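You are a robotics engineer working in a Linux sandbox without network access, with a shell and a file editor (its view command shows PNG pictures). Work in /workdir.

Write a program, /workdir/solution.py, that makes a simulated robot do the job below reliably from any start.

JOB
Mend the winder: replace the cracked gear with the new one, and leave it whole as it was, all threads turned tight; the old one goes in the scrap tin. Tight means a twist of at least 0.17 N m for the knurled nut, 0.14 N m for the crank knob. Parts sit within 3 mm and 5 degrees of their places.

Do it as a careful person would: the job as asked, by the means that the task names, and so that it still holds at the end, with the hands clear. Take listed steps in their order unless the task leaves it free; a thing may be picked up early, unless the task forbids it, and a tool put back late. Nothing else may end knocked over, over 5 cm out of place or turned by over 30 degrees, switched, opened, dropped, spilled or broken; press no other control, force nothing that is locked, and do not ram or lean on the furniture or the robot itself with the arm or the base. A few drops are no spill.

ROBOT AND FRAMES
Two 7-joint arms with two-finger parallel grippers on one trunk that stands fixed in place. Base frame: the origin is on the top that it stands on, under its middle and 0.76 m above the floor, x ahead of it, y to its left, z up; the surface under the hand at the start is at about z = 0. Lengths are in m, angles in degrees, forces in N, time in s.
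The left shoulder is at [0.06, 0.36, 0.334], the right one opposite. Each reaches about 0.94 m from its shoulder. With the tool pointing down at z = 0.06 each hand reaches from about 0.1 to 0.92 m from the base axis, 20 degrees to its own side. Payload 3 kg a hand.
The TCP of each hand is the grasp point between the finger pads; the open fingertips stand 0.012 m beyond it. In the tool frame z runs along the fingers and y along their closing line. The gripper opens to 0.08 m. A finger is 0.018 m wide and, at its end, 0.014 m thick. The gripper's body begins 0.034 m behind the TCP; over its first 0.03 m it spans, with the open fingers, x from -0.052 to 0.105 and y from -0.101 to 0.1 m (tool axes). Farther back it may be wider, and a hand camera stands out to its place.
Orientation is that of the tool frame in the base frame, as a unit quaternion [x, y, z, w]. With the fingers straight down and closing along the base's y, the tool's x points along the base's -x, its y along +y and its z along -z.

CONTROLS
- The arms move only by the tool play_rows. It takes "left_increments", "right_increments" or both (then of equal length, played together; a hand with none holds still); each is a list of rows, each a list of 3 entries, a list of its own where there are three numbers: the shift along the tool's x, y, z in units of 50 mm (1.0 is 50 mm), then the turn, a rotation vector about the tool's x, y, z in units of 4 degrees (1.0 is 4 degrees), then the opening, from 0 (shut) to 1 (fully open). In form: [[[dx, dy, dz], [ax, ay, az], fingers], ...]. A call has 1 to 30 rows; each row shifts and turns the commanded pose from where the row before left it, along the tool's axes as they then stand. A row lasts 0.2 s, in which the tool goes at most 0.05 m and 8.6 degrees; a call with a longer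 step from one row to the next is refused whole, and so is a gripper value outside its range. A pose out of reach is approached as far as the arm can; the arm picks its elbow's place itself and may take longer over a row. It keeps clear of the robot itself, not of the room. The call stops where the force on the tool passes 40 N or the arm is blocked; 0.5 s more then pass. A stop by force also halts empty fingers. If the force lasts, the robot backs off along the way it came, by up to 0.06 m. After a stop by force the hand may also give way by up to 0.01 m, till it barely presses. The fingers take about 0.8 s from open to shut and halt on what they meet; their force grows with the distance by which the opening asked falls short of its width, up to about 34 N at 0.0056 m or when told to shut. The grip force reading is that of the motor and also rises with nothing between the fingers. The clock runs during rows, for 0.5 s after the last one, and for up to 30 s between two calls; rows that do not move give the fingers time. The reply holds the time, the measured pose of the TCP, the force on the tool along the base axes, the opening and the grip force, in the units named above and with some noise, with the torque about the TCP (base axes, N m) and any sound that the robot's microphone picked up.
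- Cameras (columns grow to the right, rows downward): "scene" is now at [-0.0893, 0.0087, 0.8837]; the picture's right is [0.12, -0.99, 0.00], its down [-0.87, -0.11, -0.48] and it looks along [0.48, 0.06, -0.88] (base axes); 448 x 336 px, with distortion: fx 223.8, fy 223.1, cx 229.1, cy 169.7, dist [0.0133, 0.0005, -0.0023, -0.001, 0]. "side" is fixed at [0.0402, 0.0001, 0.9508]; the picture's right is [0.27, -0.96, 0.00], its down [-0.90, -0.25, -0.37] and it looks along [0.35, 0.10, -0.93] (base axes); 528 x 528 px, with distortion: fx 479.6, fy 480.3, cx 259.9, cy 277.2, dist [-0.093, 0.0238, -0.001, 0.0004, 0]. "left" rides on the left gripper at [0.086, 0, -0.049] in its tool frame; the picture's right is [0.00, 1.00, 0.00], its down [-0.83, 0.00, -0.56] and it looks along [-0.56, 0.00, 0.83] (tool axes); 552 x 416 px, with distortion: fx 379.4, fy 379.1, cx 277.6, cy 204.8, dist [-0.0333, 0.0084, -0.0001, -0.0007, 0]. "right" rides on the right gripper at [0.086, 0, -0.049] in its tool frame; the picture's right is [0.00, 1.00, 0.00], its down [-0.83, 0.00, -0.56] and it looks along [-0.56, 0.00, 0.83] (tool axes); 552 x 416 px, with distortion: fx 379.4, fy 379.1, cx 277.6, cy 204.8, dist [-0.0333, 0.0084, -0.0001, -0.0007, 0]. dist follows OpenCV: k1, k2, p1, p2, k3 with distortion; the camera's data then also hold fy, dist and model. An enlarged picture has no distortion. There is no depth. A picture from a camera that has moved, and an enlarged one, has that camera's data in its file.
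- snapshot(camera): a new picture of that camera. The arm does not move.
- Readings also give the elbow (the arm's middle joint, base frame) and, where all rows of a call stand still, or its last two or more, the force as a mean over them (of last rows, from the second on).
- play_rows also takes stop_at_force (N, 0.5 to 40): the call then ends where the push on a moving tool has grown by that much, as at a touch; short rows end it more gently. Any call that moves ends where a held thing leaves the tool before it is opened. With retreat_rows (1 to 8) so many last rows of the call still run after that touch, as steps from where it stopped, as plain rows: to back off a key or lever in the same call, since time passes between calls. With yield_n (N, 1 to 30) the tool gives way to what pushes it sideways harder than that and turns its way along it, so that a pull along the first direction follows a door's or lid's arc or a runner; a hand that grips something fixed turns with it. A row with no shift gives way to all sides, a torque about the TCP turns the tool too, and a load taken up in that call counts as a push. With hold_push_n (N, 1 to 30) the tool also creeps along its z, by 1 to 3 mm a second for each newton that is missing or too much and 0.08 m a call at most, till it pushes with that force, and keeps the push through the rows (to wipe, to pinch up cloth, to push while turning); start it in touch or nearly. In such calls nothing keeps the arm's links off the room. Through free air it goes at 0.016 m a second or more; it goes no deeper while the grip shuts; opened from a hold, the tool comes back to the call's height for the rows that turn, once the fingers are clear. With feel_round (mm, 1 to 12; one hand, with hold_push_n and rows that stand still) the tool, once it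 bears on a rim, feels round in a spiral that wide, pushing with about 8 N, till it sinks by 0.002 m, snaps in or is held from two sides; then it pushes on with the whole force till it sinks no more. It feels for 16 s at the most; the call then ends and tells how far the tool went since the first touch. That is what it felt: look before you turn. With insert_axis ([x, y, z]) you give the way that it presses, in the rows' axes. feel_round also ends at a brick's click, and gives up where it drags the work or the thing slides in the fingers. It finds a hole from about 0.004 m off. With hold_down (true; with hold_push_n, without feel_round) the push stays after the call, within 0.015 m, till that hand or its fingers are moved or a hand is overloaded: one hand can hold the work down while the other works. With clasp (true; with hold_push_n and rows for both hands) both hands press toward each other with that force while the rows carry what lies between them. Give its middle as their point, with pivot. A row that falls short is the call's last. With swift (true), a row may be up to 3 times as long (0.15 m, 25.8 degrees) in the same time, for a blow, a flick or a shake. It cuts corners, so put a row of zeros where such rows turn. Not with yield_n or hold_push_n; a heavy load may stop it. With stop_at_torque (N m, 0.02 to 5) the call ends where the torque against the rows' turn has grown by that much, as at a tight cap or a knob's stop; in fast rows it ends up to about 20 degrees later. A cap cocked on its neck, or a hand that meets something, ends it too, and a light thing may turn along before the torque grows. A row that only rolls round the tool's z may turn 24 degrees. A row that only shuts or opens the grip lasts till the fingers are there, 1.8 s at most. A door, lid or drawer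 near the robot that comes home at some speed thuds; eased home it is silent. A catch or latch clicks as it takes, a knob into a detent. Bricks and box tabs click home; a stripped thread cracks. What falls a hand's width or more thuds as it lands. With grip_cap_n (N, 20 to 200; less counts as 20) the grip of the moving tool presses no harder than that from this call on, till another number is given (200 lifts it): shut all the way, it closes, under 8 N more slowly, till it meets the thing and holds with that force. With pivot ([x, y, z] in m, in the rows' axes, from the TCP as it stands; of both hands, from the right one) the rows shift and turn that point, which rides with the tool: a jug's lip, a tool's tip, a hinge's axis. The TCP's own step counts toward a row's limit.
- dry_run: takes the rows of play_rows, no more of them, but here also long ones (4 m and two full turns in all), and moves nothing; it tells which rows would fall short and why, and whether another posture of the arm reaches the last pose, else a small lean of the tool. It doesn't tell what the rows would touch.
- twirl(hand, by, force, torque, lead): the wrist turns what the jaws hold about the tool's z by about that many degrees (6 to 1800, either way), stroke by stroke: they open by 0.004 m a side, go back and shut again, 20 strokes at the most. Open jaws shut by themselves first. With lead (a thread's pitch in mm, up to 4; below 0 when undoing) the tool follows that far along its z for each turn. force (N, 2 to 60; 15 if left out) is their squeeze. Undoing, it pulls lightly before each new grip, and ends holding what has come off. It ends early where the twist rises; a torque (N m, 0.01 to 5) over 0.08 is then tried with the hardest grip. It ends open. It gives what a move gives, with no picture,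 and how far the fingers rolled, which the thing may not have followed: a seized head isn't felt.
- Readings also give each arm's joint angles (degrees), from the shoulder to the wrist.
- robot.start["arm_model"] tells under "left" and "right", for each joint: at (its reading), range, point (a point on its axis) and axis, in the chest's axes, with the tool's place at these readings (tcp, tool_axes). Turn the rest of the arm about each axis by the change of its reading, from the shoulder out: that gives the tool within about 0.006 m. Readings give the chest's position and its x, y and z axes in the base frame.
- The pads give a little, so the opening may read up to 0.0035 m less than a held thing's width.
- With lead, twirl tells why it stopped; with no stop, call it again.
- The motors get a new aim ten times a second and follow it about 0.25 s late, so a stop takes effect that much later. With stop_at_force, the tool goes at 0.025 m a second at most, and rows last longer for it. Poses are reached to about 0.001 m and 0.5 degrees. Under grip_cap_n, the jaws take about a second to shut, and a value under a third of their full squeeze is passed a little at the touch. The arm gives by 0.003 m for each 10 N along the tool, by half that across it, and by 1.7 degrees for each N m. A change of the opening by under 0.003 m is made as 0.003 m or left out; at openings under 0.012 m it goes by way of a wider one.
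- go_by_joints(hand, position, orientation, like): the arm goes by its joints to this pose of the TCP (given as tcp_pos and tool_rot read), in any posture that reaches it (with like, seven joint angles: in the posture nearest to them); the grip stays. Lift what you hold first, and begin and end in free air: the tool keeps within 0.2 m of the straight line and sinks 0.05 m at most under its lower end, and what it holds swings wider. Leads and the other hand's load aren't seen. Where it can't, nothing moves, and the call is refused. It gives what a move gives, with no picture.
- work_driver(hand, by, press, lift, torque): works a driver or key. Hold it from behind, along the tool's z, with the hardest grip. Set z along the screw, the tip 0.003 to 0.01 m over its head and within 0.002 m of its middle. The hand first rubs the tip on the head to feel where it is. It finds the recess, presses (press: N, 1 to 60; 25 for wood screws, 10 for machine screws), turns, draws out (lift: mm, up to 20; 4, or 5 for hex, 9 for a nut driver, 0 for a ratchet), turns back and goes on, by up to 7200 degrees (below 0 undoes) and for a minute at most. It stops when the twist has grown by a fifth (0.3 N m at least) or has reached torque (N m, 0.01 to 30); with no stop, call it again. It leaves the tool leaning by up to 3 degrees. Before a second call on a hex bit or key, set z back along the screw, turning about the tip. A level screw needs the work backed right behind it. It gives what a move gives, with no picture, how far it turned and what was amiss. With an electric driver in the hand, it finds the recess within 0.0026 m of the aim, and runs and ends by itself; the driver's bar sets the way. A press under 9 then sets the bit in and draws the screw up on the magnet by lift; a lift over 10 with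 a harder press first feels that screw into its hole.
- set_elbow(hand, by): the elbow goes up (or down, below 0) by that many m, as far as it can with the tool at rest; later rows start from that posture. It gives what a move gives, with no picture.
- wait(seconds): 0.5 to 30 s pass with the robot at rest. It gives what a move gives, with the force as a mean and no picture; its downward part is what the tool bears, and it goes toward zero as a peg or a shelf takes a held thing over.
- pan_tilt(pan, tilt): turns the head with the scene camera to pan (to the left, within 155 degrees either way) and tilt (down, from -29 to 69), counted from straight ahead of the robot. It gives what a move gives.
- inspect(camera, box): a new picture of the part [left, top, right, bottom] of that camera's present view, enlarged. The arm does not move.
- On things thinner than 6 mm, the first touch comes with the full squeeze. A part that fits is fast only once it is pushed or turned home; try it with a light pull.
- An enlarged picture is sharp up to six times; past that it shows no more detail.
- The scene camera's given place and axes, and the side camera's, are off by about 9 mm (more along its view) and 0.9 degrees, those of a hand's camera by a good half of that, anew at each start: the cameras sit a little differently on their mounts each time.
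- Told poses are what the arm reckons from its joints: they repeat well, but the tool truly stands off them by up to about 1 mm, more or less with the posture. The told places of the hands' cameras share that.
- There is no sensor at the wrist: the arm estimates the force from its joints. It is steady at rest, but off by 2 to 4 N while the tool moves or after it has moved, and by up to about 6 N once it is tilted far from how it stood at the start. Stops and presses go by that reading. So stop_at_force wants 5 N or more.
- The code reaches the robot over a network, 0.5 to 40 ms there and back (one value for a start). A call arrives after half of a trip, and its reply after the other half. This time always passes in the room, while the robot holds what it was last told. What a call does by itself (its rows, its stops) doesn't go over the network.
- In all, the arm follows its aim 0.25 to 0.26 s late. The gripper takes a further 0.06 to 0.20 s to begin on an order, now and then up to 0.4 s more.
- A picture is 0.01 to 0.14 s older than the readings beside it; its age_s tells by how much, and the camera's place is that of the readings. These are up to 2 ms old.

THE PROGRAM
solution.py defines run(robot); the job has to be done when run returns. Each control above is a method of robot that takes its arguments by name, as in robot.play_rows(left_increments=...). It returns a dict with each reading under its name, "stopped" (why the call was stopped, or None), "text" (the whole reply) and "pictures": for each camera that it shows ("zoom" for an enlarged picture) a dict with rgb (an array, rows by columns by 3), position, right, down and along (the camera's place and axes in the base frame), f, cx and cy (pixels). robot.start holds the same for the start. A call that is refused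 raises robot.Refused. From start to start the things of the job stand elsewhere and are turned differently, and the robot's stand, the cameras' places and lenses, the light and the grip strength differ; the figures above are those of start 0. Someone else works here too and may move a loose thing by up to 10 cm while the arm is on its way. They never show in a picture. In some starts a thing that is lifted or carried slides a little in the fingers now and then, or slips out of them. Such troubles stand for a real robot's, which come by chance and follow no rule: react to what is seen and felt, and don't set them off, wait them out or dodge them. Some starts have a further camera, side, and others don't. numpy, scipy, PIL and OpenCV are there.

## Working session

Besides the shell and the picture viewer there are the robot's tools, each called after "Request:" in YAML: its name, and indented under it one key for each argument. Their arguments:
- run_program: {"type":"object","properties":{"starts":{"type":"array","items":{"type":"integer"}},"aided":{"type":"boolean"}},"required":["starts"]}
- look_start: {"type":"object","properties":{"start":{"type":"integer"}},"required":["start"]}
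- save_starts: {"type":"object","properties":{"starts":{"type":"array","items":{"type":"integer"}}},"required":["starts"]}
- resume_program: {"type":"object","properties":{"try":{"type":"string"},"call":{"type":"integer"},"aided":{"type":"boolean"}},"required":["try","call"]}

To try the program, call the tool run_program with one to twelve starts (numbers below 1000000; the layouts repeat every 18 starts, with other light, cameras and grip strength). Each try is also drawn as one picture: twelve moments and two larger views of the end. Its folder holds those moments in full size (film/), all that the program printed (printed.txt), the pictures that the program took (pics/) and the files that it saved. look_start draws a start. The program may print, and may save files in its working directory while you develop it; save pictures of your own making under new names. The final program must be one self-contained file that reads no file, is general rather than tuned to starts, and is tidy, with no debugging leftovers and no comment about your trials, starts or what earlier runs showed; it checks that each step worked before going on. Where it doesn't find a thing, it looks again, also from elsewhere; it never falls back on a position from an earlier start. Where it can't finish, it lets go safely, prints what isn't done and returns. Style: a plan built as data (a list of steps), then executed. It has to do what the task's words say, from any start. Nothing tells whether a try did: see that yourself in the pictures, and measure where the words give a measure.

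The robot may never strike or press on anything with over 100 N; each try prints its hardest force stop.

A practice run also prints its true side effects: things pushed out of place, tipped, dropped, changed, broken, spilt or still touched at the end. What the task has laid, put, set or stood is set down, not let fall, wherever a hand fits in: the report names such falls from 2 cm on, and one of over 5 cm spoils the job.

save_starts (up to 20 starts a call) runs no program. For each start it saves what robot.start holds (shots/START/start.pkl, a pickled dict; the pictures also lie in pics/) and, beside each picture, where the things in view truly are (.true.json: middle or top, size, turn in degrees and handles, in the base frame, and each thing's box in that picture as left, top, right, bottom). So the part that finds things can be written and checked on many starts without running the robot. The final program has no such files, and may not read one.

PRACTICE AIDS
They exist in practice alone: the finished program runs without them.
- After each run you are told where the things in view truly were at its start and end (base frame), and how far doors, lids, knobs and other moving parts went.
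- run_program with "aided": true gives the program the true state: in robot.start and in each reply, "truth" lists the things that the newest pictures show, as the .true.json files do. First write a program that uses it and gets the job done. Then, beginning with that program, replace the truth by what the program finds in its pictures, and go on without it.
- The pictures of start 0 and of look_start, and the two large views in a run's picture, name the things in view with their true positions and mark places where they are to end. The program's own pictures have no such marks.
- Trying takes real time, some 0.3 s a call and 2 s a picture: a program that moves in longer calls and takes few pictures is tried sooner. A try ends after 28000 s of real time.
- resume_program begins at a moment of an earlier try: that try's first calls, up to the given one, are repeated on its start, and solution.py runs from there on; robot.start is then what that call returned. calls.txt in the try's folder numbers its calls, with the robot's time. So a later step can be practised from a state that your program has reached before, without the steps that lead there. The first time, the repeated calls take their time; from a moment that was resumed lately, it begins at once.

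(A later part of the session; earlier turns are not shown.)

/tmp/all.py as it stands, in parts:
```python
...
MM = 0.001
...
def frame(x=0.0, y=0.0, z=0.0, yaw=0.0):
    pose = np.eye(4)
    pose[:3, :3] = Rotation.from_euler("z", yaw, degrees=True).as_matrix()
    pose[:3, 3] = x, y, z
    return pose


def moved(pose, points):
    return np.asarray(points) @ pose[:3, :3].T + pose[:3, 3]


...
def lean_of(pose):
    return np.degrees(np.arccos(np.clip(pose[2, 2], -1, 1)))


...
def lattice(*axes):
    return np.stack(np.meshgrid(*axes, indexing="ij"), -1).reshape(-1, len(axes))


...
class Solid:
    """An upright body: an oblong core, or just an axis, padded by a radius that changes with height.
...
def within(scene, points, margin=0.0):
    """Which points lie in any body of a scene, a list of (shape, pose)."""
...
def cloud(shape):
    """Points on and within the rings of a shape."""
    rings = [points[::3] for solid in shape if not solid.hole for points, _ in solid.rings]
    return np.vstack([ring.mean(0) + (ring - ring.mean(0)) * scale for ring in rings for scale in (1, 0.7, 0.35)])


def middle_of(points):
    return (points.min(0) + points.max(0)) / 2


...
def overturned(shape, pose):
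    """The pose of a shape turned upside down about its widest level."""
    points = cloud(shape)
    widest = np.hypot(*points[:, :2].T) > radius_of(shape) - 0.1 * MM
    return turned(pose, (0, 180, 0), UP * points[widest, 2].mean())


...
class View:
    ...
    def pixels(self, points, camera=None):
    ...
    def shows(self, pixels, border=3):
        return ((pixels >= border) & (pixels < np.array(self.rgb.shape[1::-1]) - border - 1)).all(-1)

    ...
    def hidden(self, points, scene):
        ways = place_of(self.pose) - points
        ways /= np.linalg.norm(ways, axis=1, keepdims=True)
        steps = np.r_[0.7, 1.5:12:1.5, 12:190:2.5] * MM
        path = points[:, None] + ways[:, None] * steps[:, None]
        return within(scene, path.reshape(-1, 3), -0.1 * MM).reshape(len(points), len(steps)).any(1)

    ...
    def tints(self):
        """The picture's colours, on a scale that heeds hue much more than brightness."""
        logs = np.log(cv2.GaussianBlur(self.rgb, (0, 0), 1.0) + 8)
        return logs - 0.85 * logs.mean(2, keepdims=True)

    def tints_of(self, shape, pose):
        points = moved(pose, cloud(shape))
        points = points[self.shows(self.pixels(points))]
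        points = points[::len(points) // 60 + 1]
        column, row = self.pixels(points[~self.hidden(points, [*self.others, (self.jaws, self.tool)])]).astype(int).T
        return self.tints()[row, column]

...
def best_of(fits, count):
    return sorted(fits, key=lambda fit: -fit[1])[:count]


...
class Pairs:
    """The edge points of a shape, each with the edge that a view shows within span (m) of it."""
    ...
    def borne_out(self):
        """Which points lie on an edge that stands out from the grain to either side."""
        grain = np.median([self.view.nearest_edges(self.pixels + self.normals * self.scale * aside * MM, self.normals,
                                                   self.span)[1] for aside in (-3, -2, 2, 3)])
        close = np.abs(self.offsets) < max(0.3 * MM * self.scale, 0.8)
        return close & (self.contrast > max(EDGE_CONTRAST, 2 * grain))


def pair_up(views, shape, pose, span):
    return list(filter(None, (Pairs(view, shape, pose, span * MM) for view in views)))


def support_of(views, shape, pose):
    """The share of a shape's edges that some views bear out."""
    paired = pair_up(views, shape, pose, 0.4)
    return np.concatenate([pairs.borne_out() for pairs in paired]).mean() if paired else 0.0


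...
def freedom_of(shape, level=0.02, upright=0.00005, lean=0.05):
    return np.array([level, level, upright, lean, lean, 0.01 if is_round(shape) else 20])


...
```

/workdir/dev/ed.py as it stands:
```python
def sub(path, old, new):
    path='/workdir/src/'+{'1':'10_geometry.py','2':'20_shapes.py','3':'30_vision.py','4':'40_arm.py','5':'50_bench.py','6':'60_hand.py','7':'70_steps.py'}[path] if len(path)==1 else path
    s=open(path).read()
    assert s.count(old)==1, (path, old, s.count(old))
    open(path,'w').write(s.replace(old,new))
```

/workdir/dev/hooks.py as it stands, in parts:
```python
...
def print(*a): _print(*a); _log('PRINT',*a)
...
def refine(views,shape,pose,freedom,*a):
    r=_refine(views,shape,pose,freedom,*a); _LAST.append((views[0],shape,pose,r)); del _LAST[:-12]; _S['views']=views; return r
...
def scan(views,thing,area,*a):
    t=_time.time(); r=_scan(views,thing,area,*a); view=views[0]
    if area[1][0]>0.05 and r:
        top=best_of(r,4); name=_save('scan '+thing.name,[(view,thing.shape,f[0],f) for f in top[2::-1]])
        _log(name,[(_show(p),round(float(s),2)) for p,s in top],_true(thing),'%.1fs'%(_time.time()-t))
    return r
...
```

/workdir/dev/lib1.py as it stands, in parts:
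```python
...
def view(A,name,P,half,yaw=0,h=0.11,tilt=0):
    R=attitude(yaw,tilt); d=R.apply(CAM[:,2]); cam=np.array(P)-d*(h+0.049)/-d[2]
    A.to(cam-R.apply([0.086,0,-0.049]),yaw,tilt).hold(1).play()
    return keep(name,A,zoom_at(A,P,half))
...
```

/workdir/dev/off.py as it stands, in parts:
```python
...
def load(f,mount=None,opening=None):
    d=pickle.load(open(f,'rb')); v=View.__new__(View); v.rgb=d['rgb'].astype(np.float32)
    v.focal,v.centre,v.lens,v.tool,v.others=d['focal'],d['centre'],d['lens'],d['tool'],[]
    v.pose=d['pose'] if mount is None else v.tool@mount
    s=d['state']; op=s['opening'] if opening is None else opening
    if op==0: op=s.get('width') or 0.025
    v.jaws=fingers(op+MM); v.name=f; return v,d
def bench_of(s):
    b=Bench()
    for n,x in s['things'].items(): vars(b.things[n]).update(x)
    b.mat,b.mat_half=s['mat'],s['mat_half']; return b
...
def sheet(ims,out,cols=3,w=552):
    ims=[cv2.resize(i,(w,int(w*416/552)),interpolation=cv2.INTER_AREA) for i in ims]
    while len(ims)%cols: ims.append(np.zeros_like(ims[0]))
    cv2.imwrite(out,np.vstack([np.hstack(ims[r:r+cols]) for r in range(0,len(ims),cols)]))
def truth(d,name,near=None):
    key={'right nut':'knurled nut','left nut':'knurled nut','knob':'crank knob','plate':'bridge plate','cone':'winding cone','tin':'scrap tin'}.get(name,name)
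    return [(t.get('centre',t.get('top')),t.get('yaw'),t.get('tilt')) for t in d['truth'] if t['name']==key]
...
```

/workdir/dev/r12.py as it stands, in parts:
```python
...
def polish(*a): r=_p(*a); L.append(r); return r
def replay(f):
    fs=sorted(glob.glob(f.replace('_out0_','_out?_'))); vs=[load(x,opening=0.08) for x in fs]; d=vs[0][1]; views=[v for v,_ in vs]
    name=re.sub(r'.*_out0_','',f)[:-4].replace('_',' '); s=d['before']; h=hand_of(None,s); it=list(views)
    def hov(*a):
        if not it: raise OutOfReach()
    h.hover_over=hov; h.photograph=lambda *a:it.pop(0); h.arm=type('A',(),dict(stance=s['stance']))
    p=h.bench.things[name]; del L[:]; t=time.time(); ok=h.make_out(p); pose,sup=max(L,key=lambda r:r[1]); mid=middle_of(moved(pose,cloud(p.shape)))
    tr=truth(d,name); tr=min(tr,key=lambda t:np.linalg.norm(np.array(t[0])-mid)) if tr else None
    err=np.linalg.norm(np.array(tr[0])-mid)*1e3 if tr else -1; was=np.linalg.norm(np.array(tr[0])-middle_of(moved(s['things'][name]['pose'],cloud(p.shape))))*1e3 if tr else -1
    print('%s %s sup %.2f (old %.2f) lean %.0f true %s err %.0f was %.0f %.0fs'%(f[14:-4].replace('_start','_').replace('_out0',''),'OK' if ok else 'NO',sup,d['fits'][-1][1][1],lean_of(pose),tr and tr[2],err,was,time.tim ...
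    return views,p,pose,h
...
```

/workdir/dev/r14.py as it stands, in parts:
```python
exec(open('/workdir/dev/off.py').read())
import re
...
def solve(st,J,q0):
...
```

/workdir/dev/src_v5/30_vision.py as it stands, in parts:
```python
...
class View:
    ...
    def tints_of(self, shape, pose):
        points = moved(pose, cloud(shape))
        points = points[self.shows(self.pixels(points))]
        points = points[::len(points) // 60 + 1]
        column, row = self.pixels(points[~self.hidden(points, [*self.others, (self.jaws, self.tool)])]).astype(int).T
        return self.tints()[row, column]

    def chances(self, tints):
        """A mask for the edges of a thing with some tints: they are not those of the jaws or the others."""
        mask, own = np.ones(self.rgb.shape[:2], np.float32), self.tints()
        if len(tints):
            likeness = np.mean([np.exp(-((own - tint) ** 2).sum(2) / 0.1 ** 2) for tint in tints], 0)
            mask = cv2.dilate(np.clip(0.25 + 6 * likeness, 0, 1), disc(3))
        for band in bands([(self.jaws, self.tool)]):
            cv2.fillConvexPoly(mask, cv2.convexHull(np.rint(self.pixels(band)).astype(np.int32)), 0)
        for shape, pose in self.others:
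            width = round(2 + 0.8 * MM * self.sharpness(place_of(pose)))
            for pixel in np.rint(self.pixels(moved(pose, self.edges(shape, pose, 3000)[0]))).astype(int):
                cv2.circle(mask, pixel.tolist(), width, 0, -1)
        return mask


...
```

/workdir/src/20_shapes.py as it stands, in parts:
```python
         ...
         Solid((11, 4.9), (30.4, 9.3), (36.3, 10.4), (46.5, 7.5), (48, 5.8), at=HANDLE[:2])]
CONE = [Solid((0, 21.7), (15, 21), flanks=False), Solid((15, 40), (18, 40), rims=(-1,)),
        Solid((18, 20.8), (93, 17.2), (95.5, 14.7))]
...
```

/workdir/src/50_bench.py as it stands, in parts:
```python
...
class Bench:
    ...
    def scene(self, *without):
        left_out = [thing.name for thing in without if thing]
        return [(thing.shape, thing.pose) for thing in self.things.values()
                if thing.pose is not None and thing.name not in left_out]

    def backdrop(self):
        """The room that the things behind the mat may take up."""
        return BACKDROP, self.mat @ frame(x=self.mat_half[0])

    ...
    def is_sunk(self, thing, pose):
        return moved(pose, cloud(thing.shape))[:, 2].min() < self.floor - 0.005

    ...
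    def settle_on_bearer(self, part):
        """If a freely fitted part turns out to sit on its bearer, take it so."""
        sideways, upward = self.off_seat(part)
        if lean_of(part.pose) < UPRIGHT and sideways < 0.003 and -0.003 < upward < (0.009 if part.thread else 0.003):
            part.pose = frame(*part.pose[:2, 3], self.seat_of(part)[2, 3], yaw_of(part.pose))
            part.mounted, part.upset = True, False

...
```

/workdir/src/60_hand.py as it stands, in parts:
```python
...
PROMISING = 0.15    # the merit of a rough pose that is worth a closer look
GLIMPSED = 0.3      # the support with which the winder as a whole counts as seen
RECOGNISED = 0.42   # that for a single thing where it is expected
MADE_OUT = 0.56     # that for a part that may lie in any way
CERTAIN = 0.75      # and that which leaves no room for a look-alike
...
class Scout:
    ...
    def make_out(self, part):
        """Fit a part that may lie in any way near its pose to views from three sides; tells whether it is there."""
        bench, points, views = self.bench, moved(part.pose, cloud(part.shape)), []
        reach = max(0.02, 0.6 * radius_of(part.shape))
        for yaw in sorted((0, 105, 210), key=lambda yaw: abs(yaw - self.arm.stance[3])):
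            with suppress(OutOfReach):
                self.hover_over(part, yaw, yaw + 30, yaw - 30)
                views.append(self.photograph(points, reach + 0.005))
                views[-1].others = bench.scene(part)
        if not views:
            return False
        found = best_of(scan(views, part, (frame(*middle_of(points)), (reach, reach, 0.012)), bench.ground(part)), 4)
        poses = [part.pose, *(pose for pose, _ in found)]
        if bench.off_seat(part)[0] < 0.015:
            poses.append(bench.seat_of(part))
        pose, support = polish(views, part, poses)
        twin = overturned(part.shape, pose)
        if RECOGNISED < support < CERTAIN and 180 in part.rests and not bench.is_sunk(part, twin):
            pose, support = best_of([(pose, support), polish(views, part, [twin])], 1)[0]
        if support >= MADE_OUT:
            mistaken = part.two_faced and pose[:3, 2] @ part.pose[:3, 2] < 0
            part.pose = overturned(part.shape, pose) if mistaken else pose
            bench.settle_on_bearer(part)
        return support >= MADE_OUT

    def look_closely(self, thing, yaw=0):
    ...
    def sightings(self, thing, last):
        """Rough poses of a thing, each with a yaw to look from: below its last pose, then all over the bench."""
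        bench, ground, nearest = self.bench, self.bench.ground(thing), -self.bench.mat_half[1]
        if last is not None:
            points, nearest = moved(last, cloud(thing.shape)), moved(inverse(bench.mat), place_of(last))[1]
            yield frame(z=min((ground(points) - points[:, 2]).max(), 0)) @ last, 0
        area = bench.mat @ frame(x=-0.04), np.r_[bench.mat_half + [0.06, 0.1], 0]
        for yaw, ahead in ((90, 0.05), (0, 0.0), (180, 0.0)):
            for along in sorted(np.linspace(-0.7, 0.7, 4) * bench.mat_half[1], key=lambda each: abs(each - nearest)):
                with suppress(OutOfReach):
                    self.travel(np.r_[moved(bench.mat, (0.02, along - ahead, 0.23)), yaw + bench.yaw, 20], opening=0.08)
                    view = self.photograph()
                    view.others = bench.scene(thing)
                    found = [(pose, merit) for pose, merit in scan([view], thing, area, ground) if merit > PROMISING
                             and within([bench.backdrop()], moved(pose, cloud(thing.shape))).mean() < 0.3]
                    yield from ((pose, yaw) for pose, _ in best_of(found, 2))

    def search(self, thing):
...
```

View /tmp/a.png

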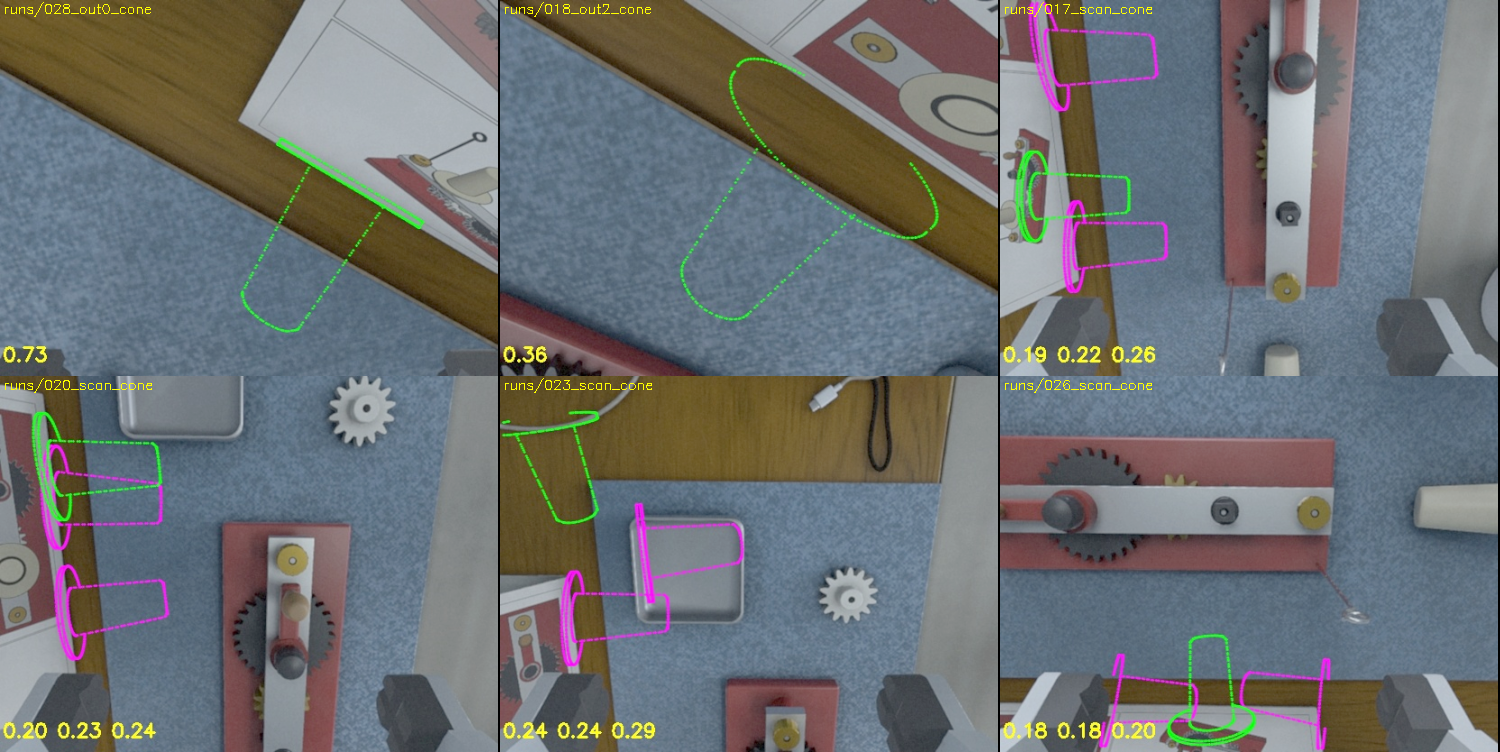

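```bash
cd /workdir && for d in runs/021* runs/023* runs/031* runs/032* runs/036*; do f=$d/log.txt; [ -f $f ] || { echo "$d nolog"; continue; }; s=$(awk '/DROPPED/{exit} /PRINT /&&!/holds a twist|mended/{sub(/.*PRINT /,""); print; exit}' $f); echo "$(basename $d) $(grep -c DROPPED $f) $s"; done | awk 'NF>2' | cut -c1-150; grep -n "def cloud" -A6 src/10_geometry.py;  grep -n "def bands" -A10 src/10_geometry.py; grep -n "def within" -A14 src/10_geometry.py; grep -n "class Relief" -A30 src/10_geometry.py
```

```text
021_start10 0 take off left nut: stopped in row 10 (right hand): the held thing left the tool; the commanded pose is now the measured one
021_start15 0 put on crank: the crank is not seen in its place
021_start17 0 scrap cracked gear: the cracked gear is nowhere to be seen
021_start6 0 take off knob: something lies where the knob should go
031_start50 3 find new gear: the arm fell short
032_start102 0 put on cone: the cone is not to be seen where it should be
032_start103 0 take off left nut: stopped in row 15 (right hand): the held thing left the tool; the commanded pose is now the measured one
032_start108 0 put on left nut: stopped in row 9 (right hand): the held thing left the tool; the commanded pose is now the measured one
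032_start109 0 put on new gear: the fingers did not shut on the new gear
036_start62 1 take off left nut: stopped in row 22 (right hand): the held thing left the tool; the commanded pose is now the measured one
036_start66 1 put on plate: the fingers met something on their way to the plate
036_start70 0 take off cone: the cone has slipped
211:def cloud(shape):
212-    """Points on and within the rings of a shape."""
213-    rings = [points[::3] for solid in shape if not solid.hole for points, _ in solid.rings]
214-    return np.vstack([ring.mean(0) + (ring - ring.mean(0)) * scale for ring in rings for scale in (1, 0.7, 0.35)])
215-
216-
217-def middle_of(points):
236:def bands(scene):
237-    """The corner points of convex slices that together make up a scene."""
238-    return [moved(pose, np.vstack([low[0], high[0]])) for shape, pose in scene for solid in shape
239-            if not solid.hole for low, high in zip(solid.rings, solid.rings[1:])]
240-
241-
242-def disc(radius):
243-    return cv2.getStructuringElement(cv2.MORPH_ELLIPSE, (2 * radius + 1,) * 2)
244-
245-
246-class Relief:
201:def within(scene, points, margin=0.0):
202-    """Which points lie in any body of a scene, a list of (shape, pose)."""
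203-    inside = np.zeros(len(points), bool)
204-    for shape, pose in scene:
205-        local = moved(inverse(pose), points)
206-        for solid in shape:
207-            inside |= solid.holds(local, margin)
208-    return inside
209-
210-
211-def cloud(shape):
212-    """Points on and within the rings of a shape."""
213-    rings = [points[::3] for solid in shape if not solid.hole for points, _ in solid.rings]
214-    return np.vstack([ring.mean(0) + (ring - ring.mean(0)) * scale for ring in rings for scale in (1, 0.7, 0.35)])
215-
246:class Relief:
247-    """How high a scene stands over each millimetre of the bench, with its bodies grown by margin."""
248-
249-    CORNER, SIZE = np.array([0.0, -0.7]), np.array([900, 1400])
250-
251-    def __init__(self, scene, floor, margin):
252-        heights = np.full(self.SIZE[::-1], floor, np.float32)
253-        for band in sorted(bands(scene), key=lambda band: band[:, 2].max()):
254-            cv2.fillConvexPoly(heights, cv2.convexHull(self.cells(band)), float(band[:, 2].max() + margin))
255-        self.heights = np.maximum(cv2.dilate(heights, disc(round(margin / MM))), floor)
256-
257-    def cells(self, points):
258-        return np.clip(np.rint((points[:, :2] - self.CORNER) / MM), 0, self.SIZE - 1).astype(np.int32)
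259-
260-    def under(self, points):
261-        column, row = self.cells(points).T
262-        return self.heights[row, column]
263-
264-    def depth(self, points):
265-        """How far the worst of some points lies below the relief."""
266-        return (self.under(points) - points[:, 2]).max()
```

```bash
cd /workdir && cat > dev/r15.py <<'EOF'
exec(open('/workdir/dev/off.py').read())
import re,collections
def interior(shape):
    p=cloud(shape); st=(np.prod(np.ptp(p,axis=0))/1500)**(1/3)
    g=lattice(*[np.arange(a+st/2,b,st) for a,b in zip(p.min(0),p.max(0))])
    return g[within([(shape,np.eye(4))],g,-0.001)]
def likeness(v,thing,pose,tol):
    pts=moved(pose,interior(thing.shape)); pts=pts[v.shows(v.pixels(pts))]
    if not len(pts): return np.zeros(0)
    pts=pts[~v.hidden(pts,[*v.others,(v.jaws,v.tool)])]
    c,r=v.pixels(pts).astype(int).T; own=v.tints()[r,c]
    d=np.linalg.norm(own[:,None]-np.array(thing.tints)[None],axis=2)
    return np.sort(d,1)[:,min(5,d.shape[1]-1)]<tol
R=collections.defaultdict(list)
for f in sorted(glob.glob('/workdir/runs/03[1-7]*/*_out0_*.pkl')):
    fs=sorted(glob.glob(f.replace('_out0_','_out?_'))); vs=[load(x,opening=0.08) for x in fs]; d=vs[0][1]
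    name=re.sub(r'.*_out0_','',f)[:-4].replace('_',' '); b=bench_of(d['before']); p=b.things[name]
    if not len(p.tints): continue
    pose,sup=d['fits'][-1][1]; mid=middle_of(moved(pose,cloud(p.shape))); tr=truth(d,name)
    if not tr: continue
    err=min(np.linalg.norm(np.array(t[0])-mid) for t in tr)*1e3
    for v,_ in vs: v.others=b.scene(p)
    L=[np.concatenate([likeness(v,p,pose,tol) for v,_ in vs]) for tol in (0.1,0.15,0.2)]
    R[name].append((f,err,sup,[l.mean() if len(l) else -1 for l in L],len(vs)))
pickle.dump(dict(R),open('/tmp/lik.pkl','wb'))
for n,rs in R.items():
    for tag,sel in (('good',[r for r in rs if r[1]<12 and r[2]>=0.5]),('bad',[r for r in rs if r[1]>=20 and r[2]>=0.4])):
        if sel: print(n,tag,len(sel),*[np.percentile([r[3][k] for r in sel],[0,5,50,95,100]).round(2) for k in range(3)])
EOF
time python3 dev/r15.py
```

```text
knob good 22 [0.67 0.7  0.86 0.97 0.98] [0.81 0.86 0.97 1.   1.  ] [0.91 0.92 1.   1.   1.  ]
knob bad 1 [0.68 0.68 0.68 0.68 0.68] [0.99 0.99 0.99 0.99 0.99] [1. 1. 1. 1. 1.]
cone good 160 [0.81 0.9  0.99 1.   1.  ] [0.95 0.98 1.   1.   1.  ] [0.98 0.99 1.   1.   1.  ]
cone bad 30 [0.01 0.01 0.55 0.93 1.  ] [0.07 0.11 0.68 0.96 1.  ] [0.08 0.12 0.75 0.97 1.  ]
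left nut good 37 [0.4  0.46 0.65 0.81 0.83] [0.55 0.61 0.83 0.9  0.93] [0.61 0.69 0.91 0.97 0.98]
cracked gear good 10 [0.63 0.63 0.68 0.8  0.84] [0.7  0.72 0.88 0.92 0.94] [0.86 0.86 0.94 0.97 0.97]
new gear good 8 [0.96 0.96 0.98 0.99 0.99] [0.99 0.99 0.99 1.   1.  ] [1. 1. 1. 1. 1.]
crank good 32 [0.18 0.31 0.66 0.79 0.87] [0.51 0.6  0.83 0.93 0.97] [0.67 0.75 0.87 0.98 1.  ]
crank bad 3 [0. 0. 0. 0. 0.] [0. 0. 0. 0. 0.] [0.   0.   0.   0.01 0.01]
plate good 39 [0.11 0.15 0.64 0.82 0.87] [0.33 0.41 0.76 0.92 0.93] [0.57 0.65 0.86 0.99 1.  ]
plate bad 16 [0.   0.   0.05 0.87 0.98] [0.   0.   0.09 0.92 0.98] [0.02 0.03 0.14 0.99 1.  ]
right nut good 15 [0.49 0.52 0.65 0.82 0.84] [0.64 0.7  0.86 0.89 0.93] [0.75 0.78 0.9  0.94 0.98]
real	5m31.738s
user	8m33.989s
sys	0m2.269s
```

```bash
cd /workdir && rm -rf dev/src_v6 && cp -r src dev/src_v6 && cat dev/ed.py && cat > /tmp/e.py <<'EOF'
exec(open('/workdir/dev/ed.py').read())
sub('1','''def middle_of(points):''','''def filling(shape):
    """Points spread evenly through a shape."""
    points = cloud(shape)
    grid = lattice(*np.linspace(points.min(0), points.max(0), 14)[1:-1].T)
    return grid[within([(shape, np.eye(4))], grid)]


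def middle_of(points):''')
sub('2','''CONE = [Solid((0, 21.7), (15, 21), flanks=False),''','''CONE = [Solid((0, 21.7), (15, 21), rims=(0,)),''')
sub('3','''        points = moved(pose, cloud(shape))
        points = points[self.shows(self.pixels(points))]
        points = points[::len(points) // 60 + 1]
''','''        points = moved(pose, filling(shape))
        points = points[self.shows(self.pixels(points))]
        points = points[np.linspace(0, len(points) - 1, min(len(points), 60)).astype(int)]
''')
sub('3','''    def chances(self, tints):''','''    def belies(self, thing, pose):
        """Whether the picture lacks a thing's known colours where it would be at a pose."""
        tints = self.tints_of(thing.shape, pose)
        if len(tints) < 10 or len(thing.tints) < 10:
            return False
        return np.median(np.percentile(np.linalg.norm(tints[:, None] - thing.tints, axis=2), 5, axis=1)) > 0.22

    def chances(self, tints):''')
sub('6','''        if RECOGNISED < support < CERTAIN and 180 in part.rests and not bench.is_sunk(part, twin):
            pose, support = best_of([(pose, support), polish(views, part, [twin])], 1)[0]
        if support >= MADE_OUT:
            mistaken = part.two_faced and pose[:3, 2] @ part.pose[:3, 2] < 0
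            part.pose = overturned(part.shape, pose) if mistaken else pose
            bench.settle_on_bearer(part)
        return support >= MADE_OUT
''','''        if GLIMPSED < support < CERTAIN and not (part.two_faced or bench.is_sunk(part, twin)):
            pose, support = best_of([(pose, support), polish(views, part, [twin])], 1)[0]
        if support < MADE_OUT or all(view.belies(part, pose) for view in views):
            return False
        mistaken = part.two_faced and pose[:3, 2] @ part.pose[:3, 2] < 0
        part.pose = overturned(part.shape, pose) if mistaken else pose
        bench.settle_on_bearer(part)
        return True
''')
sub('6','''                    found = [(pose, merit) for pose, merit in scan([view], thing, area, ground) if merit > PROMISING
                             and within([bench.backdrop()], moved(pose, cloud(thing.shape))).mean() < 0.3]
''','''                    found = [(pose, merit) for pose, merit in scan([view], thing, area, ground)
                             if merit > PROMISING and not view.belies(thing, pose)
                             and within([bench.backdrop()], moved(pose, cloud(thing.shape))).mean() < 0.3]
''')
EOF
python3 /tmp/e.py && python3 - <<'EOF'
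import pickle
R=pickle.load(open('/tmp/lik.pkl','rb'))['cone']
bad=[r[0] for r in R if r[1]>=12 and r[2]>=0.3 and '037_start64' not in r[0]]+[r[0] for r in R if '037_start64' in r[0] and r[2]>0.6][:2]
good=[r[0] for r in R if r[1]<12 and r[2]>=0.5][::4]
L=sorted(bad+good); print(len(bad),len(good))
open('/tmp/l0.txt','w').write('\n'.join(L[::2])); open('/tmp/l1.txt','w').write('\n'.join(L[1::2]))
EOF
export OMP_NUM_THREADS=1 OPENBLAS_NUM_THREADS=1; (timeout 560 python3 dev/r12.py /tmp/l0.txt > /tmp/o0.txt 2>&1 &) ; timeout 560 python3 dev/r12.py /tmp/l1.txt > /tmp/o1.txt 2>&1; sleep 5; cat /tmp/o0.txt /tmp/o1.txt | sort | sed 's/_cone//' | cut -c1-100
```

```text
def sub(path, old, new):
    path='/workdir/src/'+{'1':'10_geometry.py','2':'20_shapes.py','3':'30_vision.py','4':'40_arm.py','5':'50_bench.py','6':'60_hand.py','7':'70_steps.py'}[path] if len(path)==1 else path
    s=open(path).read()
    assert s.count(old)==1, (path, old, s.count(old))
    open(path,'w').write(s.replace(old,new))
48 40
031_37/016 OK sup 0.74 (old 0.76) lean 0 true 0 err 1 was 33 13s
031_48/016 OK sup 0.62 (old 0.64) lean 107 true 107 err 8 was 71 18s
031_48/018 OK sup 0.58 (old 0.60) lean 108 true 107 err 8 was 57 20s
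031_48/020 OK sup 0.61 (old 0.64) lean 107 true 107 err 8 was 57 20s
031_48/022 OK sup 0.60 (old 0.62) lean 108 true 107 err 8 was 57 18s
031_48/029 OK sup 0.57 (old 0.67) lean 110 true 110 err 11 was 11 17s
031_48/030 OK sup 0.64 (old 0.75) lean 107 true 107 err 12 was 10 18s
031_48/043 OK sup 0.63 (old 0.76) lean 107 true 107 err 11 was 13 18s
031_5/100 OK sup 0.66 (old 0.81) lean 95 true 95 err 6 was 40 21s
031_51/027 OK sup 0.69 (old 0.83) lean 110 true 110 err 12 was 32 20s
036_61/126 OK sup 0.60 (old 0.73) lean 107 true 107 err 10 was 26 18s
036_61/129 NO sup 0.55 (old 0.69) lean 107 true 107 err 11 was 54 19s
036_61/137 OK sup 0.62 (old 0.63) lean 0 true 0 err 0 was 1 14s
036_64/114 OK sup 0.70 (old 0.79) lean 107 true 107 err 13 was 34 18s
036_64/123 OK sup 0.67 (old 0.68) lean 0 true 0 err 1 was 2 13s
036_71/018 OK sup 0.77 (old 0.95) lean 72 true 72 err 10 was 56 15s
036_71/135 OK sup 0.71 (old 0.75) lean 0 true 0 err 1 was 2 13s
037_60/016 NO sup 0.55 (old 0.57) lean 69 true 111 err 58 was 103 14s
037_60/018 OK sup 0.58 (old 0.62) lean 69 true 111 err 57 was 58 15s
037_60/022 OK sup 0.59 (old 0.63) lean 69 true 111 err 58 was 57 16s
037_60/025 OK sup 0.57 (old 0.61) lean 69 true 111 err 58 was 57 15s
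037_60/028 OK sup 0.58 (old 0.62) lean 69 true 111 err 57 was 57 16s
037_60/033 OK sup 0.68 (old 0.81) lean 84 true 84 err 9 was 16 19s
037_60/051 OK sup 0.64 (old 0.81) lean 111 true 110 err 10 was 19 18s
037_60/060 OK sup 0.66 (old 0.80) lean 107 true 107 err 12 was 13 18s
037_60/068 OK sup 0.66 (old 0.80) lean 107 true 107 err 12 was 14 17s
037_60/072 OK sup 0.65 (old 0.81) lean 108 true 108 err 11 was 13 16s
037_60/085 OK sup 0.65 (old 0.80) lean 108 true 108 err 12 was 14 16s
037_60/098 OK sup 0.62 (old 0.79) lean 68 true 112 err 57 was 18 17s
037_60/105 OK sup 0.64 (old 0.80) lean 107 true 107 err 12 was 19 17s
037_60/112 OK sup 0.65 (old 0.72) lean 112 true 112 err 10 was 10 11s
037_61/016 NO sup 0.54 (old 0.59) lean 73 true 107 err 55 was 76 15s
037_61/018 OK sup 0.58 (old 0.58) lean 107 true 107 err 11 was 54 18s
037_61/020 OK sup 0.57 (old 0.57) lean 107 true 107 err 11 was 54 20s
037_61/022 NO sup 0.56 (old 0.57) lean 107 true 107 err 11 was 55 20s
037_61/023 OK sup 0.58 (old 0.61) lean 107 true 107 err 11 was 74 20s
037_61/025 NO sup 0.54 (old 0.55) lean 107 true 107 err 11 was 54 20s
037_61/027 OK sup 0.60 (old 0.75) lean 107 true 107 err 11 was 13 21s
037_61/039 NO sup 0.27 (old 0.34) lean 130 true 113 err 201 was 175 18s
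037_61/042 NO sup 0.36 (old 0.43) lean 94 true 107 err 48 was 39 15s
037_61/044 OK sup 0.58 (old 0.74) lean 107 true 107 err 10 was 11 21s
037_61/059 OK sup 0.57 (old 0.76) lean 107 true 107 err 11 was 11 20s
037_61/068 OK sup 0.66 (old 0.77) lean 107 true 107 err 13 was 37 20s
037_61/076 OK sup 0.57 (old 0.73) lean 113 true 112 err 11 was 17 19s
037_61/080 OK sup 0.58 (old 0.72) lean 67 true 113 err 55 was 17 19s
037_61/083 OK sup 0.59 (old 0.76) lean 107 true 107 err 13 was 15 20s
037_61/098 NO sup 0.55 (old 0.65) lean 70 true 110 err 57 was 40 21s
037_61/111 NO sup 0.56 (old 0.73) lean 67 true 113 err 56 was 39 20s
037_64/028 NO sup 0.64 (old 0.73) lean 85 true 107 err 277 was 238 4s
037_64/042 NO sup 0.65 (old 0.74) lean 85 true 107 err 277 was 238 4s
037_64/076 OK sup 0.64 (old 0.96) lean 108 true 107 err 10 was 8 6s
037_64/084 OK sup 0.80 (old 0.81) lean 42 true 42 err 7 was 10 15s
037_64/100 OK sup 0.67 (old 0.79) lean 107 true 107 err 10 was 22 20s
037_64/114 OK sup 0.57 (old 0.80) lean 67 true 113 err 52 was 44 20s
037_64/127 OK sup 0.64 (old 0.79) lean 108 true 107 err 10 was 9 19s
037_66/016 NO sup 0.32 (old 0.36) lean 101 true 95 err 102 was 94 11s
037_66/026 OK sup 0.71 (old 0.71) lean 0 true 0 err 2 was 1 13s
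037_66/037 OK sup 0.60 (old 0.78) lean 73 true 107 err 54 was 10 17s
037_66/045 OK sup 0.62 (old 0.73) lean 69 true 111 err 55 was 20 16s
037_66/049 OK sup 0.58 (old 0.72) lean 69 true 111 err 55 was 28 16s
037_66/062 OK sup 0.63 (old 0.77) lean 68 true 112 err 54 was 11 16s
037_66/080 OK sup 0.59 (old 0.71) lean 68 true 112 err 55 was 16 17s
037_66/086 OK sup 0.57 (old 0.70) lean 70 true 110 err 56 was 16 17s
037_66/094 OK sup 0.60 (old 0.73) lean 69 true 110 err 55 was 17 17s
037_66/099 NO sup 0.51 (old 0.58) lean 68 true 112 err 55 was 12 17s
```

```bash
cd /workdir && cat > /tmp/t.py <<'EOF'
exec(open('/workdir/dev/off.py').read())
ims=[]
for run,n in (('037_start66','037'),('037_start60','060')):
    for f in sorted(glob.glob('/workdir/runs/%s/%s_out?_cone.pkl'%(run,n))):
        v,d=load(f,opening=0.08); pose=d['fits'][-1][1][0]; v.others=[]
        im=(255*(v.rgb[:,:,::-1]/255)**0.7).astype(np.uint8).copy()
        P=Pairs(v,CONE,pose,0.4*MM); ok=P.borne_out()
        px=P.pixels; lo=px.min(0)-15; hi=px.max(0)+15; c=(lo+hi)/2; s=min(552/(hi-lo)[0],416/(hi-lo)[1])
        M=np.array([[s,0,276-s*c[0]],[0,s,208-s*c[1]]]); im=cv2.warpAffine(im,M,(552,416),flags=cv2.INTER_CUBIC)
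        for p,o in zip(px[::2]@M[:,:2].T+M[:,2],ok[::2]): cv2.circle(im,(int(p[0]*8),int(p[1]*8)),8,(0,200,0) if o else (0,0,255),-1,cv2.LINE_AA,3)
        ims.append(im)
sheet(ims,'/tmp/a.png',3,520)
EOF
python3 /tmp/t.py
```

```text
(no output)
```

View /tmp/a.png

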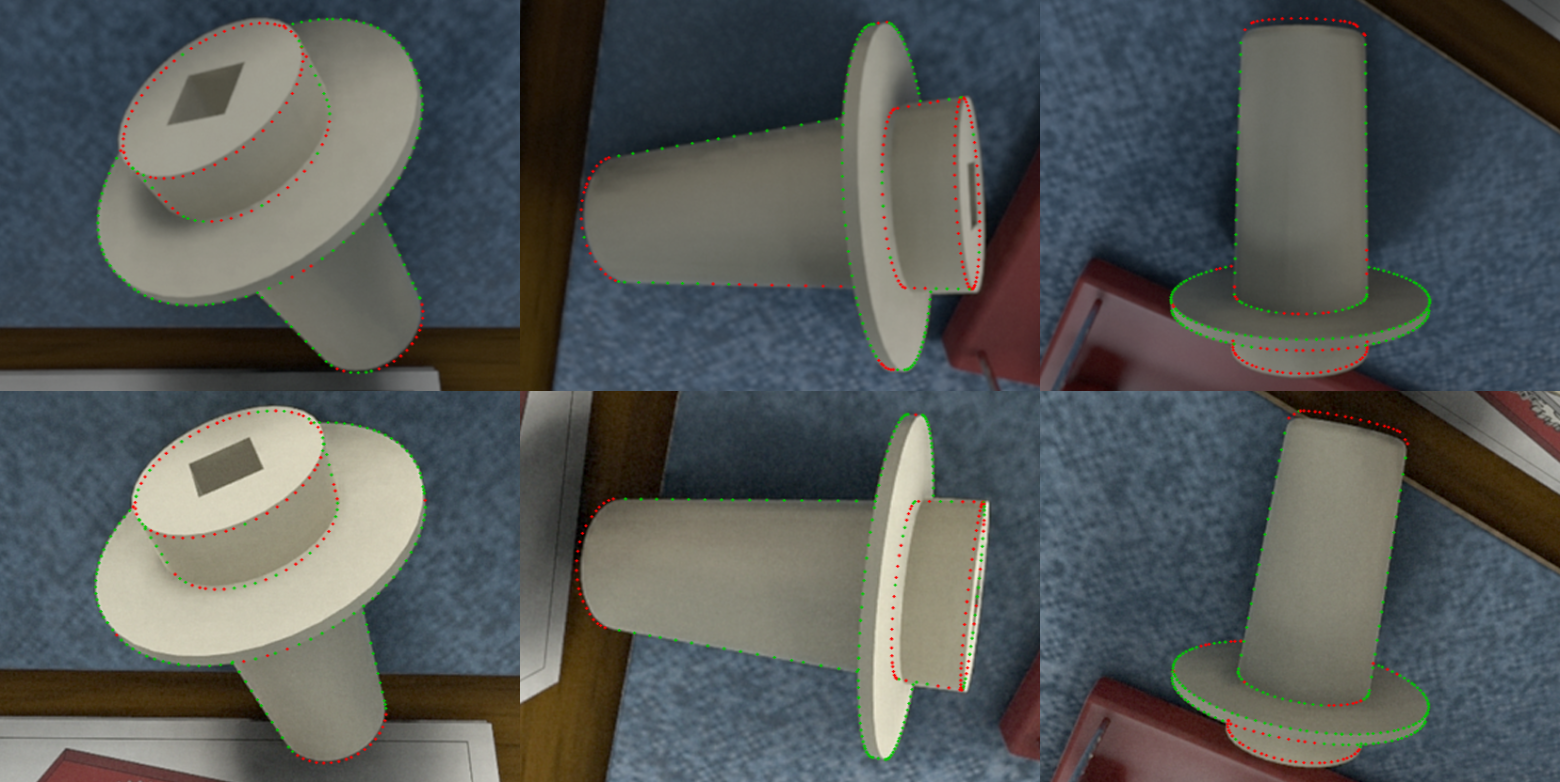

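```bash
cd /workdir && cat > /tmp/t.py <<'EOF'
exec(open('/workdir/dev/off.py').read())
R=pickle.load(open('/tmp/lik.pkl','rb'))['cone']
recs=[r[0] for r in R if r[1]<14 and r[2]>=0.72 and r[4]==3]
rng=np.random.default_rng(0); rng.shuffle(recs); G=[]; cnt={}
for f in recs:
    vs=[load(x,opening=0.08) for x in sorted(glob.glob(f.replace('_out0_','_out?_')))]; d=vs[0][1]; pose=d['fits'][-1][1][0]; k=int(lean_of(pose)+10)//40
    if cnt.get(k,0)>=(7 if k>1 else 4): continue
    cnt[k]=cnt.get(k,0)+1; b=bench_of(d['before'])
    for v,_ in vs: v.others=b.scene(b.things['cone'])
    G.append([[v for v,_ in vs],pose,b.floor,f])
print(cnt)
def mk(q):
    z0,r0,r1,zf0,rf0,rf1,rb,zs,rs,zt,rt=q
    return [Solid((z0,r0),(zf0,r1),rims=(0,)),Solid((zf0,rf0),(18,rf1),rims=(-1,)),Solid((18,rb),(zs,rs),(zt,rt))]
q=np.array([-0.5,22,21.5,14,40,40,20.8,92,17.2,94.5,14.7]); 
for it,span in enumerate((1.5,1.0,0.7,0.5,0.4)):
    shape=mk(q); rows=[];rhs=[]
    for g in G:
        g[1],sup=refine(g[0],shape,g[1],freedom_of(shape,upright=0.02,lean=20),(span,span))
    # per-feature normal residuals: regress on parameter changes through (z, r) displacement of each edge point
    A=[];y=[];W=[]
    for gi,g in enumerate(G):
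        for P in pair_up(g[0],shape,g[1],span):
            pts=P.points; z=pts[:,2]/MM; r=np.hypot(*pts[:,:2].T)/MM; out=np.c_[pts[:,:2]/np.maximum(r[:,None]*MM,1e-6),0*z]
            def sens(dp): return ((P.view.pixels(moved(g[1],pts+dp*0.1*MM))-P.pixels)*P.normals).sum(1)*10
            sz,sr=sens(np.array([0,0,1.])),sens(out); J=np.zeros((len(pts),11+6*len(G)))
            z0,r0,r1,zf0,rf0,rf1,rb,zs,rs,zt,rt=q
            foot=(r<30)&(z<16); fl=r>=30; body=(r<30)&(z>=16)&(z<=zs+1e-3); tip=(r<30)&(z>zs+1e-3)
            t=(z-z0)/(zf0-z0); J[foot,0]=(sz*(1-t))[foot]; J[foot,3]=(sz*t)[foot]; J[foot,1]=(sr*(1-t))[foot]; J[foot,2]=(sr*t)[foot]
            t=(z-zf0)/(18-zf0); J[fl,3]=(sz*(1-t))[fl]; J[fl,4]=(sr*(1-t))[fl]; J[fl,5]=(sr*t)[fl]
            t=(z-18)/(zs-18); J[body,6]=(sr*(1-t))[body]; J[body,8]=(sr*t)[body]; J[body,7]=(sz*t)[body]
            t=(z-zs)/(zt-zs); J[tip,7]=(sz*(1-t))[tip]; J[tip,8]=(sr*(1-t))[tip]; J[tip,9]=(sz*t)[tip]; J[tip,10]=(sr*t)[tip]
            for k in range(3):
                J[:,11+6*gi+k]=sens(np.eye(3)[k]); J[:,14+6*gi+k]=sens(np.cross(np.eye(3)[k],pts)/0.05)
            w=P.contrast**2/(P.contrast**2+25)/(1+(P.offsets/(0.4*P.span))**2)
            A.append(J/P.scale/MM*np.sqrt(w)[:,None]); y.append(P.offsets/P.scale/MM*np.sqrt(w))
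    A=np.vstack(A);y=np.concatenate(y); dq=np.linalg.solve(A.T@A+np.eye(A.shape[1])*0.5,A.T@y)[:11]; q=q+1.3*dq
    print(span,q,'sup',np.mean([support_of(g[0],shape,g[1]) for g in G]).round(2),flush=True)
print([(int(lean_of(g[1])),round((g[1][2,3]-g[2])*1e3,1),round(support_of(g[0],shape,g[1]),2)) for g in G])
EOF
python3 /tmp/t.py
```

```text
{3: 7, 2: 7, 1: 4, 0: 4}
1.5 [-1.16 22.04 21.24 14.13 39.61 40.02 20.98 91.85 17.12 93.54 15.51] sup 0.67
1.0 [-1.07 22.04 21.04 14.57 39.74 40.01 20.96 91.82 17.13 93.67 15.42] sup 0.79
0.7 [-1.07 22.02 20.96 14.76 39.85 39.99 20.97 91.78 17.13 93.67 15.44] sup 0.84
0.5 [-1.07 22.   20.93 14.84 39.9  39.97 20.96 91.76 17.14 93.68 15.46] sup 0.84
0.4 [-1.07 21.99 20.95 14.87 39.91 39.96 20.96 91.73 17.14 93.67 15.49] sup 0.84
[(113, np.float64(43.6), np.float64(0.81)), (113, np.float64(43.7), np.float64(0.84)), (107, np.float64(43.2), np.float64(0.88)), (107, np.float64(43.2), np.float64(0.84)), (113, np.float64(44.0), np.float64(0.78)), (107, np.float64(43.5), np.float64(0.89)), (107, np.float64(43.5), np.float64(0.76)), (112, np.float64(43.3), np.float64(0.84)), (111, np.float64(44.0), np.float64(0.93)), (107, np.float64(43.2), np.float64(0.86)), (113, np.float64(43.2), np.float64(0.84)), (107, np.float64(43.2), np.float64(0.81)), (107, np.float64(43.3), np.float64(0.82)), (41, np.float64(15.6), np.float64(0.85)), (42, np.float64(15.7), np.float64(0.9)), (110, np.float64(43.7), np.float64(0.82)), (41, np.float64(16.0), np.float64(0.86)), (0, np.float64(0.8), np.float64(0.83)), (0, np.float64(1.2), np.float64(0.84)), (41, np.float64(16.0), np.float64(0.87)), (0, np.float64(0.6), np.float64(0.84)), (0, np.float64(1.3), np.float64(0.85))]
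```

```bash
cd /workdir && cat > /tmp/e.py <<'EOF'
exec(open('/workdir/dev/ed.py').read())
sub('2','''CONE = [Solid((0, 21.7), (15, 21), rims=(0,)), Solid((15, 40), (18, 40), rims=(-1,)),
        Solid((18, 20.8), (93, 17.2), (95.5, 14.7))]''','''CONE = [Solid((0, 22), (16, 21), rims=(0,)), Solid((16, 40), (19, 40), rims=(-1,)),
        Solid((19, 21), (92.8, 17.15), (94.7, 15.5))]''')
EOF
python3 /tmp/e.py; cat > /tmp/t.py <<'EOF'
exec(open('/workdir/dev/off.py').read())
for f in sorted(glob.glob('/workdir/runs/032*/[0-9][0-9][0-9]_cone.pkl'))[:40]:
    v,d=load(f); b=bench_of(d['state']); c=b.things['cone']; v.others=b.scene(c); pose,old=d['fits'][-1][1]
    out=[]
    for z in ((48,48.7,49.2) if c.mounted else (0,)):
        p=frame(*pose[:2,3],b.floor+z*MM,0); q,s=refine([v],CONE,p,freedom_of(CONE,upright=0.00005,lean=0.1)); out.append('%.2f(%.1f,%.1f)'%(s,*(q[:2,3]-pose[:2,3])*1e3))
    q,s=refine([v],CONE,frame(*pose[:2,3],b.floor+49*MM*c.mounted),freedom_of(CONE,upright=0.01,lean=0.1))
    print(f[18:-9],'M' if c.mounted else 'S','old %.2f z %.1f'%(old,(pose[2,3]-b.floor)*1e3),*out,'free z %.1f %.2f'%((q[2,3]-b.floor)*1e3,s))
EOF
python3 /tmp/t.py | head -30
```

```text
start100/014 M old 0.94 z 49.1 0.91(-0.2,-0.0) 0.97(-0.3,-0.0) 0.97(-0.4,0.0) free z 48.7 0.96
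start100/017 S old 0.90 z 0.0 0.92(-0.4,-0.1) free z -0.3 0.92
start100/082 S old 0.90 z 0.2 0.94(-0.3,-0.1) free z -0.3 0.94
start100/085 M old 0.95 z 49.5 0.93(-0.1,0.0) 0.99(-0.3,-0.0) 0.97(-0.4,-0.0) free z 49.1 0.97
start101/014 M old 0.94 z 49.1 0.91(-0.1,0.0) 0.97(-0.3,-0.0) 0.97(-0.4,-0.0) free z 48.8 0.97
start101/017 S old 0.89 z 0.0 0.91(-0.3,-0.2) free z -0.2 0.91
start101/082 S old 0.91 z 0.2 0.92(-0.3,-0.1) free z -0.1 0.92
start101/085 M old 0.93 z 49.4 0.89(0.0,0.0) 0.97(-0.2,-0.0) 0.96(-0.3,-0.0) free z 49.0 0.97
start102/014 M old 0.93 z 49.5 0.79(-0.1,-0.0) 0.96(-0.3,0.0) 0.95(-0.4,0.0) free z 49.3 0.95
start102/017 S old 0.91 z 0.0 0.93(-0.4,-0.2) free z 0.1 0.93
start102/082 S old 0.10 z 0.0 0.11(-0.1,-0.3) free z -1.4 0.12
start102/086 S old 0.90 z 0.4 0.91(-0.4,0.1) free z -0.1 0.91
start102/091 S old 0.89 z 0.0 0.93(-0.4,-0.1) free z 0.1 0.92
start102/094 M old 0.92 z 49.4 0.88(-0.1,0.0) 0.95(-0.3,0.1) 0.96(-0.4,0.1) free z 49.1 0.95
start103/014 M old 0.94 z 49.4 0.90(0.1,-0.0) 0.96(-0.2,0.0) 0.96(-0.3,0.0) free z 49.2 0.97
start103/017 S old 0.82 z 0.0 0.90(-0.2,-0.1) free z -0.0 0.90
start104/017 M old 0.87 z 49.0 0.87(-0.3,0.0) 0.90(-0.3,0.0) 0.89(-0.4,0.0) free z 48.8 0.89
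start104/020 S old 0.80 z 0.0 0.83(-0.4,-0.2) free z -0.1 0.82
start104/085 S old 0.77 z 0.4 0.84(-0.3,-0.1) free z 0.0 0.84
start104/088 M old 0.92 z 49.3 0.84(-0.1,-0.0) 0.96(-0.3,-0.0) 0.95(-0.4,-0.0) free z 49.1 0.95
start105/014 M old 0.96 z 49.6 0.86(0.0,-0.0) 0.96(-0.2,0.0) 0.99(-0.3,0.0) free z 49.3 0.98
start105/017 S old 0.93 z 0.0 0.93(-0.3,-0.1) free z -0.0 0.93
start105/082 S old 0.95 z 0.2 0.96(-0.3,-0.1) free z -0.0 0.96
start105/085 M old 0.96 z 49.4 0.93(0.0,0.0) 0.98(-0.3,-0.0) 0.99(-0.3,-0.0) free z 49.0 0.99
start106/014 M old 0.78 z 49.1 0.75(-0.2,-0.0) 0.82(-0.4,-0.0) 0.82(-0.5,-0.0) free z 48.8 0.82
start106/017 S old 0.89 z -0.0 0.93(-0.4,-0.1) free z -0.2 0.93
start106/082 S old 0.88 z 0.0 0.92(-0.4,-0.2) free z -0.1 0.92
start106/085 M old 0.80 z 49.1 0.77(-0.2,0.0) 0.86(-0.3,0.0) 0.85(-0.4,0.0) free z 48.9 0.85
start107/014 M old 0.96 z 49.2 0.90(-0.1,-0.0) 0.98(-0.3,-0.0) 0.98(-0.4,-0.0) free z 49.0 0.99
start107/017 S old 0.89 z 0.0 0.90(-0.3,-0.2) free z -0.0 0.91
```

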